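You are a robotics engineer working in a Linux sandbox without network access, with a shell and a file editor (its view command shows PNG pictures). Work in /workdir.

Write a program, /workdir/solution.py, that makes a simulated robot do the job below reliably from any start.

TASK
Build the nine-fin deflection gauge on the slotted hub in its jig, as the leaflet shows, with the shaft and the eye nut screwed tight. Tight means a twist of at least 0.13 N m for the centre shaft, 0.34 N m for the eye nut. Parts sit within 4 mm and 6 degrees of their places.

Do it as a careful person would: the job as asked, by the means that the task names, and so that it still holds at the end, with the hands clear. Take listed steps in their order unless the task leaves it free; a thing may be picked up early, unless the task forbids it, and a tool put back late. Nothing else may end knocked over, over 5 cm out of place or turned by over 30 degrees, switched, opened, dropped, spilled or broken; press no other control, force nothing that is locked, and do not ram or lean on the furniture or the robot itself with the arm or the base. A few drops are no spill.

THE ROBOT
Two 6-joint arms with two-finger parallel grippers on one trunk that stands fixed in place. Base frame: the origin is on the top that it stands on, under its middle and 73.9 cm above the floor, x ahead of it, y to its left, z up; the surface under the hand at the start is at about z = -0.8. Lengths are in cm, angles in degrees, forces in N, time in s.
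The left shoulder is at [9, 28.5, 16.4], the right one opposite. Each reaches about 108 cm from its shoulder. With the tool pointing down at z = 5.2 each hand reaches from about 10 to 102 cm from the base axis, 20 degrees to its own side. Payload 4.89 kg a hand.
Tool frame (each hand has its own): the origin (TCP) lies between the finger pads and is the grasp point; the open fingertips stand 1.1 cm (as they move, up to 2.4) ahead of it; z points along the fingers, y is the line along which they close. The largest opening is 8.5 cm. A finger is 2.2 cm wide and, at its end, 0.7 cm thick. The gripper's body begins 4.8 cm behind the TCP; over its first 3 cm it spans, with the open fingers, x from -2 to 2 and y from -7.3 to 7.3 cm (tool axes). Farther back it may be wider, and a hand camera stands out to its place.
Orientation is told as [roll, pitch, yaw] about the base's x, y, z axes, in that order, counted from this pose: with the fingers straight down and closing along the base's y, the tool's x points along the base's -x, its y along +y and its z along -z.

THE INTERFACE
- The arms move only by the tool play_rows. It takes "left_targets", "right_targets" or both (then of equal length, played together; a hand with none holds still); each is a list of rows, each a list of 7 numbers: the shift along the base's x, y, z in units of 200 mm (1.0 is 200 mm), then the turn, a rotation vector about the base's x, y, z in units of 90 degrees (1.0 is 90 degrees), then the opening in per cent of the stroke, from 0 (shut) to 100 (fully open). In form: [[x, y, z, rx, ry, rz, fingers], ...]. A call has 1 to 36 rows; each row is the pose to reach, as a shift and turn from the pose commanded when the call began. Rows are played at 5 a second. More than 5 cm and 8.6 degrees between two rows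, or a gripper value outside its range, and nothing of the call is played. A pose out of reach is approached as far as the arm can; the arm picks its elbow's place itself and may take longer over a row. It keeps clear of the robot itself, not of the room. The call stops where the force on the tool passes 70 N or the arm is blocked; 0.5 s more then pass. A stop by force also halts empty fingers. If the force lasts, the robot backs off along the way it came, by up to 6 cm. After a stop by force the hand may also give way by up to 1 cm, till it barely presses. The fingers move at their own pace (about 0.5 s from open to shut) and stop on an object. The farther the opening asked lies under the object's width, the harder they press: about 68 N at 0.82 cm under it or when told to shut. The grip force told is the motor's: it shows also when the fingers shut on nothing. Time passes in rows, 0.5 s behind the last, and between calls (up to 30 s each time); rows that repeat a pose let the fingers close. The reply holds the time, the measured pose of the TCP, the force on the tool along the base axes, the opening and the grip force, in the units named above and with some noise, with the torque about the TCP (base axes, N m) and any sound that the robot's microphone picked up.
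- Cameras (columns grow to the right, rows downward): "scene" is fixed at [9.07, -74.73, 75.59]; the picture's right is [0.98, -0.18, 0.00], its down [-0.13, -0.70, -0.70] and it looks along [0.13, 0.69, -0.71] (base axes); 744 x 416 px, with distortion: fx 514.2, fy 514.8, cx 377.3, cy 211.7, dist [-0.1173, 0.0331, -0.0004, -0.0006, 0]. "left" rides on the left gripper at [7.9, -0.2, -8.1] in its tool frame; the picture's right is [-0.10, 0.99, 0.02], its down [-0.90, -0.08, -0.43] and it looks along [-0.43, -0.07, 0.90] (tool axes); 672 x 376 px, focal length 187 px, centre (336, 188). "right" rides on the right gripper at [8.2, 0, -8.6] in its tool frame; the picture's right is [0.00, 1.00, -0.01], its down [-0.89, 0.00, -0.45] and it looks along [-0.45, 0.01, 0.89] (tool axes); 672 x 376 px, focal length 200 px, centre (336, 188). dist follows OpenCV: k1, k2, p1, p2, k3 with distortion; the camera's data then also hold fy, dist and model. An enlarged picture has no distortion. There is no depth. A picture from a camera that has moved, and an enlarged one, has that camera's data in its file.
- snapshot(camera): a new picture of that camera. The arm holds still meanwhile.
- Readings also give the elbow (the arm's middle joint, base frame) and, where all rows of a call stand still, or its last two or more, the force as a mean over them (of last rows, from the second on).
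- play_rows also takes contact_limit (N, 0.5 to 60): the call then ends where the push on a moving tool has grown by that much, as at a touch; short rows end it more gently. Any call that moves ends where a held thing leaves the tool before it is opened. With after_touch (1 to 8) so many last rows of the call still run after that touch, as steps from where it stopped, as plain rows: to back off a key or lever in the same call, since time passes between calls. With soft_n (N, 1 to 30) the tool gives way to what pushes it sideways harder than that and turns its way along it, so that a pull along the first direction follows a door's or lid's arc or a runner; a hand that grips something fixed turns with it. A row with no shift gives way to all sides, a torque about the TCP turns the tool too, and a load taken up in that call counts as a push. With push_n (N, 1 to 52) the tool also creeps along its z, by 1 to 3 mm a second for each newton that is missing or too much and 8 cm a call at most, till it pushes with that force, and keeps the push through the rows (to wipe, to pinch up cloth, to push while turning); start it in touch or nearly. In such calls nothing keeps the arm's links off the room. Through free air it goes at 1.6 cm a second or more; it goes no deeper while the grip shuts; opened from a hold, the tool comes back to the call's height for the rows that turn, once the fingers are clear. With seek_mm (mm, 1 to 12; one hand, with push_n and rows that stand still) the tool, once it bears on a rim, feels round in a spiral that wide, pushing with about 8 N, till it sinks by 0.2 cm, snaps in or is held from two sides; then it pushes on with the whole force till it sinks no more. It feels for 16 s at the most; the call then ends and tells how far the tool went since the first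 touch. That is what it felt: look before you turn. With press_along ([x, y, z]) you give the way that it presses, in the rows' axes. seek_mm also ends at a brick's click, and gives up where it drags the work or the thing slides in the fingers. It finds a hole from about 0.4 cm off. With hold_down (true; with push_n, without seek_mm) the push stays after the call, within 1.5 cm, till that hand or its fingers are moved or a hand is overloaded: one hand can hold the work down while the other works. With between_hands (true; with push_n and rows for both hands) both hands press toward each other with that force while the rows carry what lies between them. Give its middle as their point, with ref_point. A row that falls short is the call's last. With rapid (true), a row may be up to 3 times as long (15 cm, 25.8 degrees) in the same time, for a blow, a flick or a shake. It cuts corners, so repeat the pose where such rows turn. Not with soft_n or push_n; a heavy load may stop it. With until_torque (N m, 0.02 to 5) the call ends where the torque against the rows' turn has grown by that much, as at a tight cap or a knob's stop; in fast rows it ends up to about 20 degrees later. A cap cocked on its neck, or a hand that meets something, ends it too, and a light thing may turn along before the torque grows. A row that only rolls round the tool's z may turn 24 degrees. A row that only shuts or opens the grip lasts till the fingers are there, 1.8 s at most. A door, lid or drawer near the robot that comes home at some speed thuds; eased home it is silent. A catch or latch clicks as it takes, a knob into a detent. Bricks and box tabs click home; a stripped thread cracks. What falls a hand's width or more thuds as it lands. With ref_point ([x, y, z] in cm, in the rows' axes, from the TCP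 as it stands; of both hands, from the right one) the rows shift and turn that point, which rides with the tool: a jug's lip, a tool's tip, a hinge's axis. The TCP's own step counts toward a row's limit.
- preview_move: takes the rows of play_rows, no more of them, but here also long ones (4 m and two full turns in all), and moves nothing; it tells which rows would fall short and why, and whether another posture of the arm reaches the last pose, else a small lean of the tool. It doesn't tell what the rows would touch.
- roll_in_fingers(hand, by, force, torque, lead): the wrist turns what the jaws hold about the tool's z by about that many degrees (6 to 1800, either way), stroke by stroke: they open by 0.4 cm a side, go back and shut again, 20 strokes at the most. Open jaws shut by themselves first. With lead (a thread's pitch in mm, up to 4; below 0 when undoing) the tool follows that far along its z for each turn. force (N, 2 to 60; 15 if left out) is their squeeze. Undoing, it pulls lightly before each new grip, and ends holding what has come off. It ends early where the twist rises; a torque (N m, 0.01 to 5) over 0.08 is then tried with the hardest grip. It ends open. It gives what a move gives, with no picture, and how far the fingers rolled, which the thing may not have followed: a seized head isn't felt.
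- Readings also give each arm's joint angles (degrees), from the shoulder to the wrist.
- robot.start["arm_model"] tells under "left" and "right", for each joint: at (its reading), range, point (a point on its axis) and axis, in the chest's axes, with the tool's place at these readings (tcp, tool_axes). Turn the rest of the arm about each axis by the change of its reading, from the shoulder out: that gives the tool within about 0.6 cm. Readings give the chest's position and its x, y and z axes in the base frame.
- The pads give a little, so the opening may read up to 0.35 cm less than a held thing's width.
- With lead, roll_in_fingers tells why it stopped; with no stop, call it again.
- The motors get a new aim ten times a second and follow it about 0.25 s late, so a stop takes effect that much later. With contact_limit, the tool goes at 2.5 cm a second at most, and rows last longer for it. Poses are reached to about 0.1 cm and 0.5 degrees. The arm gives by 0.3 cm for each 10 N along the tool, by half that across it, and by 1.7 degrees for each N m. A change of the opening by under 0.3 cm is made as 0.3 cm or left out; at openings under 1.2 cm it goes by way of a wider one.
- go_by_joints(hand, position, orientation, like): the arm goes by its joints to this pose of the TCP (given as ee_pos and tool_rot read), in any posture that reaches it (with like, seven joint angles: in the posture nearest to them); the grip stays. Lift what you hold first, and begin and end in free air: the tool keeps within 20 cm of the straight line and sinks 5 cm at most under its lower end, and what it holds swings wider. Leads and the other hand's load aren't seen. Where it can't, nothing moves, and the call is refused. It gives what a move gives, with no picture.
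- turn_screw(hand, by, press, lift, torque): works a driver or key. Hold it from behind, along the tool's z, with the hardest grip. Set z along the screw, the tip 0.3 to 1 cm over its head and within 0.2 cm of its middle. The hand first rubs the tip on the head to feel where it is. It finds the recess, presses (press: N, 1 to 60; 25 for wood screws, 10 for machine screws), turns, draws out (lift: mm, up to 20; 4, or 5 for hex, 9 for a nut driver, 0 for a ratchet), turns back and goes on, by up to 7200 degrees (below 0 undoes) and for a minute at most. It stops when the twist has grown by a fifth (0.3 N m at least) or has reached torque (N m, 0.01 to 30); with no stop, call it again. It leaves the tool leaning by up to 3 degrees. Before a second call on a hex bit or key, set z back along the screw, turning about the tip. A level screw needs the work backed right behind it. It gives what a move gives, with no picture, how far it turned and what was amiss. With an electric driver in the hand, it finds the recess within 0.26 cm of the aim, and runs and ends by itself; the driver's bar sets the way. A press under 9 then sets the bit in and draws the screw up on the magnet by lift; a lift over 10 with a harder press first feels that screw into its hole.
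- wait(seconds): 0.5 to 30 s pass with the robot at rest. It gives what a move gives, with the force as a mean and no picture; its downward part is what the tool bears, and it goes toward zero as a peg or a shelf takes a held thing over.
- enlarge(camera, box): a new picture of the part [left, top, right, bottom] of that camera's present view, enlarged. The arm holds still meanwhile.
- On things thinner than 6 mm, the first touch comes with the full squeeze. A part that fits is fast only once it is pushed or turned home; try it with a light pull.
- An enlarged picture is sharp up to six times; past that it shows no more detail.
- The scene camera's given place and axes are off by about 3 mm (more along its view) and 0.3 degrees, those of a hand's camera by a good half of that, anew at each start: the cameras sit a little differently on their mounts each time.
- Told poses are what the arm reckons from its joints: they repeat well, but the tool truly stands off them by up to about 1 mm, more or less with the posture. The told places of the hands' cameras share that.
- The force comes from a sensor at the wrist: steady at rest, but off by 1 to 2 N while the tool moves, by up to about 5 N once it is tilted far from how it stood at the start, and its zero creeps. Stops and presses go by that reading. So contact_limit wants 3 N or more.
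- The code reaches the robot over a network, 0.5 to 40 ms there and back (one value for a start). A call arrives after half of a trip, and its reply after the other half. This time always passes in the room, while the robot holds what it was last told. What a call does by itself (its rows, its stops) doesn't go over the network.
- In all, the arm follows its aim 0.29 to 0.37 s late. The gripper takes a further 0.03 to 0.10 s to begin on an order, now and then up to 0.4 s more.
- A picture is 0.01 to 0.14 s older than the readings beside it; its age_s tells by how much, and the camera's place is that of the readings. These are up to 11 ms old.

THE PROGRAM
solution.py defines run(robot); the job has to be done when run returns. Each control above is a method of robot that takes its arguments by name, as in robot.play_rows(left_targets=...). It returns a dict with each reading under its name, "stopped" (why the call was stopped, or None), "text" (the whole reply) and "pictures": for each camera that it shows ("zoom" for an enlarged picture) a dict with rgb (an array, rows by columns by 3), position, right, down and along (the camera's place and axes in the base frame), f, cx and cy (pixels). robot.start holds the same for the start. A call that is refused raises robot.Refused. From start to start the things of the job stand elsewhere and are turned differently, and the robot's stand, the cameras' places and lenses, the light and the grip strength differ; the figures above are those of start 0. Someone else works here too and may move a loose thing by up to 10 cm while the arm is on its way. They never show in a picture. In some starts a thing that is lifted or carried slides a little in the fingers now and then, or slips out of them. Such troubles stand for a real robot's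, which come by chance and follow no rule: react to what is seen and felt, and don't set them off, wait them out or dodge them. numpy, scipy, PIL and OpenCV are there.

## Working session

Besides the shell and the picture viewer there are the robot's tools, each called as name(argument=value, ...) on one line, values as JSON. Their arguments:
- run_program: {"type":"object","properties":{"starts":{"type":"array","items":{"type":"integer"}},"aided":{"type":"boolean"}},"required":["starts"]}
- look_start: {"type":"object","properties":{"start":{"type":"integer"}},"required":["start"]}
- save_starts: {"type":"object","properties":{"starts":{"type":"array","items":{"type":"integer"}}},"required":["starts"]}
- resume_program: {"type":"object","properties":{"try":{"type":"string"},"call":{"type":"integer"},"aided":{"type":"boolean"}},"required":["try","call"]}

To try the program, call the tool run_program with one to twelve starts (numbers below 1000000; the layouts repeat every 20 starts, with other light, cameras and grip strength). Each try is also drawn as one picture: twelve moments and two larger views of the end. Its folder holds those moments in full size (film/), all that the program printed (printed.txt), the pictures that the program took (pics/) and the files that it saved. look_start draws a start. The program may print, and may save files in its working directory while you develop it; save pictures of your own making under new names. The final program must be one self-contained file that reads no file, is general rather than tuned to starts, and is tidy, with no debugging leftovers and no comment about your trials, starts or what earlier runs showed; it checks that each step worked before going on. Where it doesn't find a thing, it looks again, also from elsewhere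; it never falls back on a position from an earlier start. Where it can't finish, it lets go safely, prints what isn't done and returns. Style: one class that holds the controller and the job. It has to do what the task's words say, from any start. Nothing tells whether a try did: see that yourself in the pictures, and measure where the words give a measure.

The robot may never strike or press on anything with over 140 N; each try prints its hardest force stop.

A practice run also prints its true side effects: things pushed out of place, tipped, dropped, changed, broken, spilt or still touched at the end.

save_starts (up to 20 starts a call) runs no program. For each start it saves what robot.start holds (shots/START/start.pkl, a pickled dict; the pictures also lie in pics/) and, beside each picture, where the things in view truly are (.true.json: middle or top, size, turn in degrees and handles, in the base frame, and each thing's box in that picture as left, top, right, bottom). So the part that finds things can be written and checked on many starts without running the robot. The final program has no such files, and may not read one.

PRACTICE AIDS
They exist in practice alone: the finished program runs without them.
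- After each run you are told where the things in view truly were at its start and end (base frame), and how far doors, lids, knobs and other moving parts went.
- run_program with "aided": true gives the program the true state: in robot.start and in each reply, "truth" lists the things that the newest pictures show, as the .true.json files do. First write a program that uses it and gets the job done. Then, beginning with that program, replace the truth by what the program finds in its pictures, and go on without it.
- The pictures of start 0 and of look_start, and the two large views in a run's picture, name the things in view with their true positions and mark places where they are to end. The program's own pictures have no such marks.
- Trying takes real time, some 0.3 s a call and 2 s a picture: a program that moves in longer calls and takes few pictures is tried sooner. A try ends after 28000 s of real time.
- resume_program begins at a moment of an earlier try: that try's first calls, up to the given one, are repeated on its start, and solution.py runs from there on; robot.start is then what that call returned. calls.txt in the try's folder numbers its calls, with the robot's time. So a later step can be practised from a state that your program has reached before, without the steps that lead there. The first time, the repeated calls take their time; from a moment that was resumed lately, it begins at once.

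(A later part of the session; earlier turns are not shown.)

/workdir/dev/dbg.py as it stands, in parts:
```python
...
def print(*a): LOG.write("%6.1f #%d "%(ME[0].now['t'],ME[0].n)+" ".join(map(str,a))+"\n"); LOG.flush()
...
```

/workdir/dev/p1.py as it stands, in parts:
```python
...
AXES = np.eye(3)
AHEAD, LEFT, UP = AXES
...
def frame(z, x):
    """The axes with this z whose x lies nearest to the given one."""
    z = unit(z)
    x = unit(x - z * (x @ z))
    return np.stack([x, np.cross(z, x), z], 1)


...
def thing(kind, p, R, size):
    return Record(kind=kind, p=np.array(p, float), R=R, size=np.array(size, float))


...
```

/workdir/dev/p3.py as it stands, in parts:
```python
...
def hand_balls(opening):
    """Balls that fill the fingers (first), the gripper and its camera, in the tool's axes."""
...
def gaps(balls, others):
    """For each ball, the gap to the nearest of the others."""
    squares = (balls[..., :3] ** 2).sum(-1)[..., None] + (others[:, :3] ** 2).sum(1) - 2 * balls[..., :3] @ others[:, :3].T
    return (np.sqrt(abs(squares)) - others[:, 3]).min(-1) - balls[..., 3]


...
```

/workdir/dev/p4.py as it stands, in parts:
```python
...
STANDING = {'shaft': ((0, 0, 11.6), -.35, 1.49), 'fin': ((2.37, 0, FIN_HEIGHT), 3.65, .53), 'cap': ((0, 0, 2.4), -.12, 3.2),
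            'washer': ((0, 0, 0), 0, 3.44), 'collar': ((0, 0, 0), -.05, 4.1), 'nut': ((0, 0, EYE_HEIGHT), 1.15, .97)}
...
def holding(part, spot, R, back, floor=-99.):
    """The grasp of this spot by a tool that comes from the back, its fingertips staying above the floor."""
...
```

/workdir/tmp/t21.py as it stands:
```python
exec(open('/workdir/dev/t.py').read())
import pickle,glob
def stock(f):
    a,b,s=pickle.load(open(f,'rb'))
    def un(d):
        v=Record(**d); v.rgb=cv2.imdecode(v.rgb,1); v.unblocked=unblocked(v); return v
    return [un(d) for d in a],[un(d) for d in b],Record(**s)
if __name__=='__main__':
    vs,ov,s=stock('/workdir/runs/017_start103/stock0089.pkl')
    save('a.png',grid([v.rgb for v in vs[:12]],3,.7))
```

```bash
cd /workdir && cat dev/dbg.py; cat dev/build.sh; cat dev/exp_drop.py; cat dev/t.py; cat dev/ed.py; cat tmp/sum.sh
```

```text
import sys, time, pickle, os, traceback, json
np.set_printoptions(precision=2,suppress=True,linewidth=200)
LOG=open("log.txt","w"); ME=[None]
def print(*a): LOG.write("%6.1f #%d "%(ME[0].now['t'],ME[0].n)+" ".join(map(str,a))+"\n"); LOG.flush()
NAMES={'cap':'nose cap','shaft':'centre shaft','washer':'brass washer','collar':'red collar','nut':'eye nut','fin':'gauge fin','hub':'slotted hub'}
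def off(part):
    T=[t for t in ME[0].now.get('truth') or [] if t['name']==NAMES[part.kind]]; m=middle_of(part)
    s='%s at %s tilt %.1f yaw %.0f'%(part.kind,m,np.degrees(np.arccos(np.clip(part.R[2,2],-1,1))),bearing(part.R[:,2 if lies(part) else 0]))
    if T: t=min(T,key=lambda t:norm(m-t['centre'])); s+=' | off %s tilt %s yaw %s'%(m-t['centre'],t.get('tilt'),t.get('yaw'))
    return s
def draw(tag,part,pieces,others=()):
    ims=[]
    for v in pieces[-4:]:
        k=360/max(v.rgb.shape[:2]); im=cv2.resize(v.rgb,None,fx=k,fy=k,interpolation=cv2.INTER_CUBIC); im=np.clip(im*min(2.2,220/np.percentile(im,98)),0,255).astype(np.uint8)
        for u in (project(v,seen_edges(part,v,others)[0])+.5)*k-.5: cv2.circle(im,(int(round(u[0]*16)),int(round(u[1]*16))),9,(0,255,0),-1,cv2.LINE_AA,4)
        ims.append(np.pad(im,((0,362-im.shape[0]),(0,2),(0,0))))
    if ims: cv2.imwrite('o%04d_%s_%s.jpg'%(ME[0].n,tag,part.kind),np.hstack(ims)[:,:,::-1])
_fit,_like,_measure,_detect=fit,likeness,measure,detect; LAST=[None]
def likeness(part,pieces,shifts=np.zeros((1,3)),others=(),step=0.):
    r=_like(part,pieces,shifts,others,step); LAST[0]=(part,pieces,others,r.max()); return r
def measure(part,views,others,reach):
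    r,s=_measure(part,views,others,reach); print('  measure %.2f'%s,off(r)); draw('m',r,cut(views,r,.5),others); return r,s
def detect(views,kind,count,*a):
    r=_detect(views,kind,count,*a); print(' detect',kind,count,'->',len(r))
    for p in r: print('    %.2f'%_like(p,nearest_pieces(views,p,.5))[0],off(p))
    return r
def last(tag):
    p,pc,o,s=LAST[0]; print('  %s %.2f'%(tag,s),off(p)); draw(tag,p,pc,o)
_sighted=sighted
def sighted(*a): r=_sighted(*a); last('sight'); return r
class Dbg(GaugeBuilder):
    n=0
    def call(s,control,**a):
        s.n+=1
        if a.get('contact_limit')==12 and len(a.get('left_targets') or a['right_targets'])>0 and sys._getframe(2).f_code.co_name=='travel': print('  slowly',len(a.get('left_targets') or a['right_targets']))
        try: return GaugeBuilder.call(s,control,**a)
        finally:
            ex=[l[:130] for l in s.now['text'].split('\n') if not l.startswith(('left_','right_','chest','t:','left joints','right joints','taken','stops so far')) and 'as much as was asked' not in l and 'of its own' not in l]
            if ex: print('   >',control,ex)
    def place(s,hand,seat):
        k=s.load[hand].kind; s.rng=getattr(s,'rng',None) or np.random.default_rng(int(abs(s.bench)*1e6)+SEED)
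        s.done=getattr(s,'done',set())
        if k in DROPS and k not in s.done and (k!='fin' or s.rng.random()<.25 or len(s.built)==10):
            s.done.add(k); load=s.load[hand]; depth=PARTS[k].depth*s.size[2]; p,R=carrying(load,seat)
            q=s.route(hand,posture(hand,p+(depth+(3.5 if k in LYING else 1.8))*UP,R)); i=s.rng.integers(len(q)); P,Rs=poses(hand,q[:i+1]); s.play(hand,P,Rs)
            print('DROP',k,'row %d/%d'%(i,len(q)),middle_of(s.held(hand))); s.grip(hand,s.width(hand)+.6); s.grip(hand,0); s.shift(hand,UP)
        return GaugeBuilder.place(s,hand,seat)
    def look_round(s,place):
        r=GaugeBuilder.look_round(s,place); print('   truth',[(t['name'],t['centre'],t.get('tilt')) for t in s.now.get('truth') or [] if t['name']==NAMES[s.kind] and (s.kind!='fin' or t.get('tilt',0)>3)]); return r
    def mount(s,kind):
        s.kind=kind
        pickle.dump({k:v for k,v in vars(s).items() if k not in('robot','now','overviews','room')},open('state%04d.pkl'%s.n,'wb'))
        print('MOUNT',kind,len(s.built),'cpu %.0f'%time.process_time()); GaugeBuilder.mount(s,kind)
    def map_room(s):
        GaugeBuilder.map_room(s); np.savez_compressed('room.npz',floor=s.room.floor,distance=s.room.distance.astype(np.float16))
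    def take_stock(s,views,*a):
        def pack(v): d=dict(vars(v)); d['rgb']=cv2.imencode('.png',v.rgb)[1]; d.pop('unblocked'); d.pop('wood',0); return d
        pickle.dump(([pack(v) for v in views],[pack(v) for v in s.overviews] if len(views)>9 else [],{k:getattr(s,k) for k in('built','loose','fixtures','phantoms','size','bench')}),open('stock%04d.pkl'%s.n,'wb'))
        print('stock size',s.size,'bench %.2f'%s.bench,off(s.built[0]),'arm',s.error['left'][6:]); GaugeBuilder.take_stock(s,views,*a)
    def prepare(s): GaugeBuilder.prepare(s); print('  fixtures',[(f.kind,f.p.round(1).tolist(),round(bearing(f.R[:,0]))) for f in s.fixtures if f.kind!='rack'])
    def plan_grasp(s,part):
        w=GaugeBuilder.plan_grasp(s,part); print('  plan',w.hand,'cost %.2f'%w.cost,posture(w.hand,w.p,w.R).round(),'cam %.1f'%(w.R[:,0]@part.R[:,2 if lies(part) else 0])); return w
    def plan_meeting(s,g): r=GaugeBuilder.plan_meeting(s,g); print('  meeting',r[0]); return r
    def realign(s,hand,seat): r=GaugeBuilder.realign(s,hand,seat); last('realign'); print('   moved',r.p-seat.p,'q',s.posture(hand).round(),'held',off(s.held(hand))); return r
    def shut_on(s,hand,part,width):
        try: return GaugeBuilder.shut_on(s,hand,part,width)
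        finally: print('  shut %.2f of %.2f'%(s.width(hand),width),s.now[hand+'_contact_force'],s.now[hand+'_grasp_force'])
    def lower(s,hand,z,free,*a): r=GaugeBuilder.lower(s,hand,z,free,*a); print('  lower short %.2f'%r,'push',s.f-free); return r
    def force_at_rest(s,hand): s.g=getattr(s,'f',0); s.f=GaugeBuilder.force_at_rest(s,hand); return s.f
    def caught(s,hand): r=GaugeBuilder.caught(s,hand); print('  caught',r,s.f-s.g); return r
    def twist(s,hand): r=GaugeBuilder.twist(s,hand); print('  twist',r,'spin %.0f z %.2f'%tuple(s.posture(hand)[[5,2]]),s.now[hand+'_contact_force']); return r
    def sits(s,hand,seat): r=GaugeBuilder.sits(s,hand,seat); last('sits'); print('   sits',r,middle_of(LAST[0][0])-middle_of(seat)); return r
def run(robot):
    b=ME[0]=Dbg(robot)
    try:
        if RESUME and robot.start['t']>1:
            d,n=RESUME; vars(b).update(pickle.load(open('/workdir/runs/%s/state%04d.pkl'%(d,n),'rb'))); z=np.load('/workdir/runs/%s/room.npz'%d); b.room=Record(floor=z['floor'],distance=z['distance'].astype(np.float32))
            for kind in ORDER[len(b.built)-1:][:STEPS]: b.persevere(PARTS[kind].name,b.mount,kind); kind in('shaft','nut') and b.persevere(kind,getattr(b,'tighten_'+kind))
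        else: b.run()
    except Exception: print(traceback.format_exc())
    print('END cpu %.0f'%time.process_time())
#!/bin/bash
# build.sh -> final; build.sh dbg [try call [steps]] -> debug build
cd /workdir
python - "$@" <<'P'
import sys,os
s='\n\n\n'.join(open(f'dev/p{i}.py').read().rstrip() for i in range(1,6))+'\n'
a=sys.argv[1:]
if a: s+=open('dev/dbg.py').read()+'RESUME=%r\nSTEPS=%s\n'%((a[1],int(a[2])) if a[1:] else None,a[3] if a[3:] else 99)
if a: s+='DROPS=%r\nSEED=%s\n'%(os.environ.get('DROPS','').split(),os.environ.get('SEED',0))
open('solution.py','w').write(s); compile(s,'s','exec')
P

def run(robot):
    s=ME[0]=Dbg(robot); s.kind='fin'
    try:
        s.persevere('first',s.prepare); s.persevere('shaft',s.mount,'shaft'); s.persevere('shaft',s.tighten_shaft); s.kind='fin'
        rng=np.random.default_rng(int(abs(s.bench)*1e6)); blocked=False
        for i in range(9):
            if not [p for p in s.loose if p.kind=='fin']: break
            if rng.random()<.4 and not blocked:
                s.mount('fin'); continue
            hand=s.pick(s.locate('fin')); seat=s.best_seat(hand,s.load[hand])[1]; p,R=carrying(s.load[hand],seat)
            q=s.route(hand,posture(hand,p+(TAB_HEIGHT*s.size[2]+3.5)*UP,R))[:36]; k=rng.integers(len(q)); P,Rs=poses(hand,q[:k+3])
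            p0,R0=s.pose(hand); sw=turn_of(Rs@R0.T); n=np.r_[norm(sw)>150,True].argmax(); k=min(k,max(n-3,0))
            rows=np.c_[(P[:n]-p0)/20,sw[:n]/90,np.where(np.arange(n)>=k,14,0)]
            s.load[hand]=None; s.opening[hand]=1.2
            s.call('play_rows',**{hand+'_targets':rows.tolist()}); place=s.pose(hand)[0]; print('DROP row %d/%d'%(k,len(q)),place)
            s.shift(hand,7*UP,pace=1.5)
            point,views=place*LEVEL+(s.bench+4)*UP,[]; h=s.nearer_hand(point); T=[]
            for _ in range(6):
                s.stand_off(h,point,[v.eye-point for v in views],32); views.append(s.zoom(h,point[None],19)); T+=[t for t in s.now['truth'] if t['name']=='gauge fin']
            T=list({tuple(np.round(t['centre'])):t for t in T}.values())
            def pack(v): d=dict(vars(v)); d['rgb']=cv2.imencode('.png',v.rgb)[1]; d.pop('unblocked'); return d
            pickle.dump(([pack(v) for v in views],[],dict({k:v for k,v in vars(s).items() if k not in('robot','now','overviews','room')},truth=T,place=place,seat=seat)),open('drop%04d.pkl'%s.n,'wb'))
            stray=[t for t in T if min(norm(middle_of(f)-t['centre']) for f in s.built+s.loose)>.6]
            print('   strays',[(t['centre'],t['tilt'],t['yaw']) for t in stray])
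            blocked=any(t['centre'][2]>4 and norm((t['centre']-s.built[0].p)*LEVEL)<11 for t in stray)
            if any(t['centre'][2]>4.5 for t in stray) : break
    except Exception: print(traceback.format_exc())
    print('END cpu %.0f'%time.process_time())
import sys,os,time; sys.path.insert(0,'/workdir/dev')
from data import *
for _f in ('p1','p2','p3','p4','p5'):
    if os.path.exists(f'/workdir/dev/{_f}.py'): exec(compile(open(f'/workdir/dev/{_f}.py').read(),f'/workdir/dev/{_f}.py','exec'))
np.set_printoptions(precision=3,suppress=True,linewidth=170)
def V(n,kinds,hand=None,err=None,run='012'):
    out=[]
    for q in views(n,kinds,run):
        if hand and q['hand']!=hand: continue
        v=view_of(q,q['hand'],q['R']); v.truth=q['truth']; v.tcp=q['tcp']; v.w=q['w']; v.tag=q['tag'][0]
        if err is not None: remount(v,np.r_[err[q['hand']],0,0,0])
        v.blind=np.concatenate([arm_balls(v.hand,posture(v.hand,v.tcp,v.tool)[None],v.w)[0][0],arm_balls(OTHER[v.hand],posture(OTHER[v.hand],np.array([34,36.*INWARD[v.hand],40]),downward(0.))[None],8.5)[0][0],STAND]); v.blind=v.blind[norm(v.blind[:,:3]-v.eye)>v.blind[:,3]+1]
        v.unblocked=unblocked(v); out.append(v)
    return out
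def facts(n,run='012'):
    T=truth(n,run); g=lambda s:[t for t in T if t['name']==s]
    S=g('nose cap')[0]['size'][0]/11.16; K=g('centre shaft')[0]['size'][2]/16.8
    return g,np.array([S,S,K]),g('red collar')[0]['foot_top_z'][0]
def overlay(parts,v,size=420,others=(),dots=True):
    k=size/max(v.rgb.shape[:2]); im=cv2.resize(v.rgb,None,fx=k,fy=k,interpolation=cv2.INTER_CUBIC)
    im=np.clip(im*min(2.2,210/np.percentile(im,98)),0,255).astype(np.uint8)
    for part in parts if dots else ():
        P,T,A=seen_edges(part,v,others)
        for u in (project(v,P)+.5)*k-.5: cv2.circle(im,(int(round(u[0]*16)),int(round(u[1]*16))),10,(0,255,0),-1,cv2.LINE_AA,4)
    return im
NAMES={'cap':'nose cap','shaft':'centre shaft','washer':'brass washer','collar':'red collar','nut':'eye nut','fin':'gauge fin'}
def true_thing(k,t,size):
    c=np.array(t['centre'])
    if k=='nut':
        a=np.radians(t['tilt']); ax=heading(t['yaw']-90.)*np.sin(a)+UP*np.cos(a); R=frame(ax,np.cross(UP,ax)); return thing(k,c-ax*3*size[2],R,size)
    if k=='fin': return thing(k,c-heading(t['yaw'])*FIN_WIDTH/2*size[0]-UP*FIN_HEIGHT/2*size[2],turn(UP,t['yaw']),size)
    return thing(k,[*c[:2],t['foot_top_z'][0]],AXES,size)
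def ed(f,*pairs):
    f='/workdir/dev/'+f; s=open(f).read()
    for a,b in zip(pairs[::2],pairs[1::2]):
        if isinstance(a,tuple):
            assert s.count(a[0])==1,(a,s.count(a[0])); i=s.index(a[0]); j=s.index(a[1],i+1) if a[1] else len(s); s=s[:i]+b+s[j:]
        else:
            assert s.count(a)==1,(a,s.count(a)); s=s.replace(a,b)
    open(f,'w').write(s)
#!/bin/bash
# trouble lines + short stats per try
for d in runs/$1_start*; do echo "== $d $(tail -n1 $d/log.txt)"; grep -v 'MOUNT\|  plan \|  measure \|  shut \|realign\|moved \[\|lower short\|sits \|twist\|detect\|  [01]\.[0-9][0-9] \|stock size\|  sight\|meeting\|fingers rolled\|END\|push on the tool\|has grown\|torque grew' $d/log.txt | cut -c1-${2:-150} | head -n ${3:-14}; echo "   short:" $(grep -o 'short -\?[0-9.]*' $d/log.txt | cut -c7-); done
```

```bash
cd /workdir && cp -r dev tmp/dev_before_strays && dev/build.sh; cat tmp/rv.py; cat > tmp/t46.py <<'E'
exec(open('/workdir/dev/t.py').read())
for size in ((.885,.885,.86),(1,1,1.17)):
  fin=thing('fin',(0,0,0),AXES,size)
  for name,spots,across,back in (('width',[((2.575,0,z),.7,5.15) for z in (5,7.13,9.26)]+[((1.125,0,.7),.7,2.25)],AHEAD,LEFT),('thick out',[((5.15,0,z),2,.53) for z in (5,7.13,9.26)],LEFT,AHEAD),('thick in',[((0,0,z),2,.53) for z in (2,5,7.13,9.26)],LEFT,-AHEAD)):
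    for spot in spots:
        row=[]
        for tilt in (-50,-35,-20,0,20,35,50):
            z=-back*np.cos(np.radians(tilt))+UP*np.sin(np.radians(tilt)); g2=[]
            for s in (1,-1):
                w=holding(fin,spot,frame(z,s*UP),back); A=hand_balls(w.width+2); A[:,:3]=w.p+A[:,:3]@w.R.T; g=[]
                for side in (1,-1):
                    t=holding(fin,STANDING['fin'],frame(-UP,side*AHEAD),UP); B=hand_balls(t.opening+.6); B[:,:3]=t.p+B[:,:3]@t.R.T
                    g.append(min(gaps(A-np.r_[d*z,0],B).min() for d in (0,2,4,6,8)))
                g2.append('%4.1f/%4.1f'%tuple(g))
            row.append(' '.join(g2))
        print('%-9s %5.2f'%(name,spot[0][2]),' | '.join(row))
E
OMP_NUM_THREADS=1 python tmp/t46.py
```

```text
__name__='x'; exec(open('/workdir/tmp/t21.py').read()); exec(open('/workdir/tmp/t22.py').read().split('\n',1)[1])
import re,json
def pic(d,call,k):
    d='/workdir/runs/'+d; calls=[int(l.split()[0]) for l in open(d+'/calls.txt') if 'enlarge' in l or 'snapshot' in l]
    files=sorted((f for f in glob.glob(d+'/pics/*.json') if '/000_' not in f),key=lambda f:int(os.path.basename(f).split('_')[0]))
    f=files[calls.index(call)]; q=json.load(open(f)); q['rgb']=cv2.imread(f[:-4]+'png')[:,:,::-1].copy()
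    v=view_of(q,'left',AXES); v.unblocked=unblocked(v); return v
def states(d): return sorted(int(f[-8:-4]) for f in glob.glob(f'/workdir/runs/{d}/state*.pkl'))
def pic2(d,c,k,hand=None):
    v=pic(d,c,None)
    if hand is None: hand=min(HANDS,key=lambda h:abs(np.log(v.f/k.camera[h].f)*0)+norm((v.told_axes@k.camera[h].axes.T)[:,2]+UP))
    cam=k.camera[hand]; v.tool=v.told_axes@cam.axes.T; v.hand=hand; v.tcp=v.told_eye-v.tool@cam.eye+k.error[hand][6:]; remount(v,k.error[hand]); return v
width      5.00 -3.6/-3.6 -2.5/-2.5 | -3.1/-3.1  1.3/ 1.3 | -0.8/-0.8  3.8/ 3.8 |  2.5/ 2.5  4.1/ 4.1 |  4.0/ 4.0  4.0/ 4.0 |  4.2/ 4.2  4.2/ 4.2 |  4.5/ 4.5  4.5/ 4.5
width      7.13 -3.1/-3.1 -2.1/-2.1 | -3.4/-3.4  0.8/ 0.8 | -1.1/-1.1  2.6/ 2.6 |  2.2/ 2.2  2.8/ 2.8 |  2.7/ 2.7  2.7/ 2.7 |  2.9/ 2.9  2.9/ 2.9 |  3.1/ 3.1  3.1/ 3.1
width      9.26 -4.1/-4.1 -2.0/-2.0 | -3.9/-3.9  0.0/ 0.0 | -1.2/-1.2  2.0/ 2.0 |  2.0/ 2.0  2.0/ 2.0 |  2.1/ 2.1  2.1/ 2.1 |  2.1/ 2.1  2.1/ 2.1 |  2.2/ 2.2  2.2/ 2.2
width      0.70 -2.7/-2.7 -1.7/-1.7 | -1.8/-1.8  1.9/ 1.9 |  0.8/ 0.8  5.7/ 5.7 |  4.8/ 4.8  7.0/ 7.0 |  6.7/ 6.7  6.7/ 6.7 |  6.9/ 6.9  6.9/ 6.9 |  7.2/ 7.2  7.2/ 7.2
thick out  5.00 -3.5/-2.1 -3.5/ 1.6 | -3.1/ 1.9  0.7/ 3.1 |  0.5/ 3.7  3.7/ 3.7 |  3.3/ 3.3  3.3/ 3.3 |  2.9/ 2.9  2.9/ 2.9 |  3.2/ 3.2  3.2/ 3.2 |  3.6/ 3.6  3.6/ 3.6
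thick out  7.13 -3.5/-3.3 -3.7/ 0.5 | -3.4/ 0.4 -0.8/ 1.6 | -1.2/ 1.9  1.9/ 1.9 |  1.4/ 1.4  1.4/ 1.4 |  1.1/ 1.1  1.1/ 1.1 |  1.5/ 1.5  1.5/ 1.5 |  1.9/ 1.9  1.9/ 1.9
thick out  9.26 -3.3/-3.5 -3.3/-0.7 | -2.6/-1.1 -1.6/ 0.1 | -3.0/ 0.2  0.2/ 0.2 | -0.3/-0.3 -0.3/-0.3 | -0.0/-0.0 -0.0/-0.0 |  0.4/ 0.4  0.4/ 0.4 |  0.7/ 0.7  0.7/ 0.7
thick in   2.00 -0.8/-2.9  3.0/-2.1 |  2.4/-1.2  5.0/ 2.6 |  5.5/ 2.8  5.9/ 5.9 |  5.8/ 5.8  5.8/ 5.8 |  5.4/ 5.4  5.4/ 5.4 |  5.7/ 5.7  5.7/ 5.7 |  6.0/ 6.0  6.0/ 6.0
thick in   5.00 -2.4/-3.4  1.4/-3.8 |  1.5/-3.4  2.9/ 0.5 |  3.5/ 0.4  3.5/ 3.5 |  3.3/ 3.3  3.3/ 3.3 |  2.8/ 2.8  2.8/ 2.8 |  3.1/ 3.1  3.1/ 3.1 |  3.5/ 3.5  3.5/ 3.5
thick in   7.13 -3.5/-3.1  0.3/-3.3 |  0.2/-3.0  1.4/-1.0 |  1.8/-1.3  1.8/ 1.8 |  1.4/ 1.4  1.4/ 1.4 |  1.0/ 1.0  1.0/ 1.0 |  1.4/ 1.4  1.4/ 1.4 |  1.8/ 1.8  1.8/ 1.8
thick in   9.26 -3.6/-3.6 -1.0/-3.6 | -1.3/-2.9 -0.1/-2.0 |  0.1/-3.1  0.1/ 0.1 | -0.3/-0.3 -0.3/-0.3 | -0.4/-0.4 -0.4/-0.4 |  0.0/ 0.0  0.0/ 0.0 |  0.4/ 0.4  0.4/ 0.4
width      5.00 -3.0/-3.0 -2.0/-2.0 | -2.4/-2.4  1.3/ 1.3 | -0.1/-0.1  4.9/ 4.9 |  4.0/ 4.0  6.8/ 6.8 |  6.6/ 6.6  6.6/ 6.6 |  6.9/ 6.9  6.9/ 6.9 |  7.2/ 7.2  7.2/ 7.2
width      7.13 -3.5/-3.5 -2.4/-2.4 | -3.4/-3.4  1.1/ 1.1 | -1.0/-1.0  3.8/ 3.8 |  2.5/ 2.5  4.6/ 4.6 |  4.5/ 4.5  4.5/ 4.5 |  4.7/ 4.7  4.7/ 4.7 |  5.0/ 5.0  5.0/ 5.0
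width      9.26 -3.3/-3.3 -2.2/-2.2 | -3.1/-3.1  0.6/ 0.6 | -1.3/-1.3  2.7/ 2.7 |  2.0/ 2.0  2.9/ 2.9 |  2.8/ 2.8  2.8/ 2.8 |  2.9/ 2.9  2.9/ 2.9 |  3.1/ 3.1  3.1/ 3.1
width      0.70 -1.8/-1.8  0.7/ 0.7 |  0.2/ 0.2  4.8/ 4.8 |  3.5/ 3.5  8.6/ 8.6 |  7.4/ 7.4 11.2/11.2 | 10.8/10.8 10.8/10.8 | 11.1/11.1 11.1/11.1 | 11.4/11.4 11.4/11.4
thick out  5.00 -3.0/-0.1 -1.4/ 3.7 | -0.5/ 3.1  3.2/ 5.6 |  3.3/ 6.1  6.4/ 6.4 |  6.1/ 6.1  6.1/ 6.1 |  5.8/ 5.8  5.8/ 5.8 |  6.1/ 6.1  6.1/ 6.1 |  6.5/ 6.5  6.5/ 6.5
thick out  7.13 -3.6/-1.7 -3.0/ 2.1 | -2.6/ 2.2  1.2/ 3.6 |  1.0/ 4.1  4.1/ 4.1 |  3.7/ 3.7  3.7/ 3.7 |  3.3/ 3.3  3.3/ 3.3 |  3.7/ 3.7  3.7/ 3.7 |  4.1/ 4.1  4.1/ 4.1
thick out  9.26 -3.8/-3.3 -4.0/ 0.5 | -3.6/ 0.4 -0.7/ 1.5 | -1.4/ 1.8  1.8/ 1.8 |  1.2/ 1.2  1.2/ 1.2 |  1.0/ 1.0  1.0/ 1.0 |  1.5/ 1.5  1.5/ 1.5 |  1.9/ 1.9  1.9/ 1.9
thick in   2.00  0.1/-1.7  4.5/ 0.6 |  2.8/ 2.0  7.6/ 5.8 |  5.7/ 5.7  9.4/ 9.4 |  9.1/ 9.1  9.6/ 9.6 |  9.2/ 9.2  9.2/ 9.2 |  9.5/ 9.5  9.5/ 9.5 |  9.8/ 9.8  9.8/ 9.8
thick in   5.00 -0.4/-2.8  3.4/-1.7 |  2.8/-0.8  5.3/ 3.0 |  5.7/ 3.1  6.3/ 6.3 |  6.1/ 6.1  6.1/ 6.1 |  5.7/ 5.7  5.7/ 5.7 |  6.0/ 6.0  6.0/ 6.0 |  6.4/ 6.4  6.4/ 6.4
thick in   7.13 -2.0/-3.3  1.8/-3.3 |  1.8/-2.9  3.4/ 0.9 |  4.0/ 0.8  4.0/ 4.0 |  3.6/ 3.6  3.6/ 3.6 |  3.2/ 3.2  3.2/ 3.2 |  3.6/ 3.6  3.6/ 3.6 |  4.0/ 4.0  4.0/ 4.0
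thick in   9.26 -3.6/-3.4  0.2/-3.6 |  0.1/-3.2  1.3/-1.0 |  1.6/-1.5  1.6/ 1.6 |  1.2/ 1.2  1.2/ 1.2 |  0.8/ 0.8  0.8/ 0.8 |  1.2/ 1.2  1.2/ 1.2 |  1.7/ 1.7  1.7/ 1.7
```

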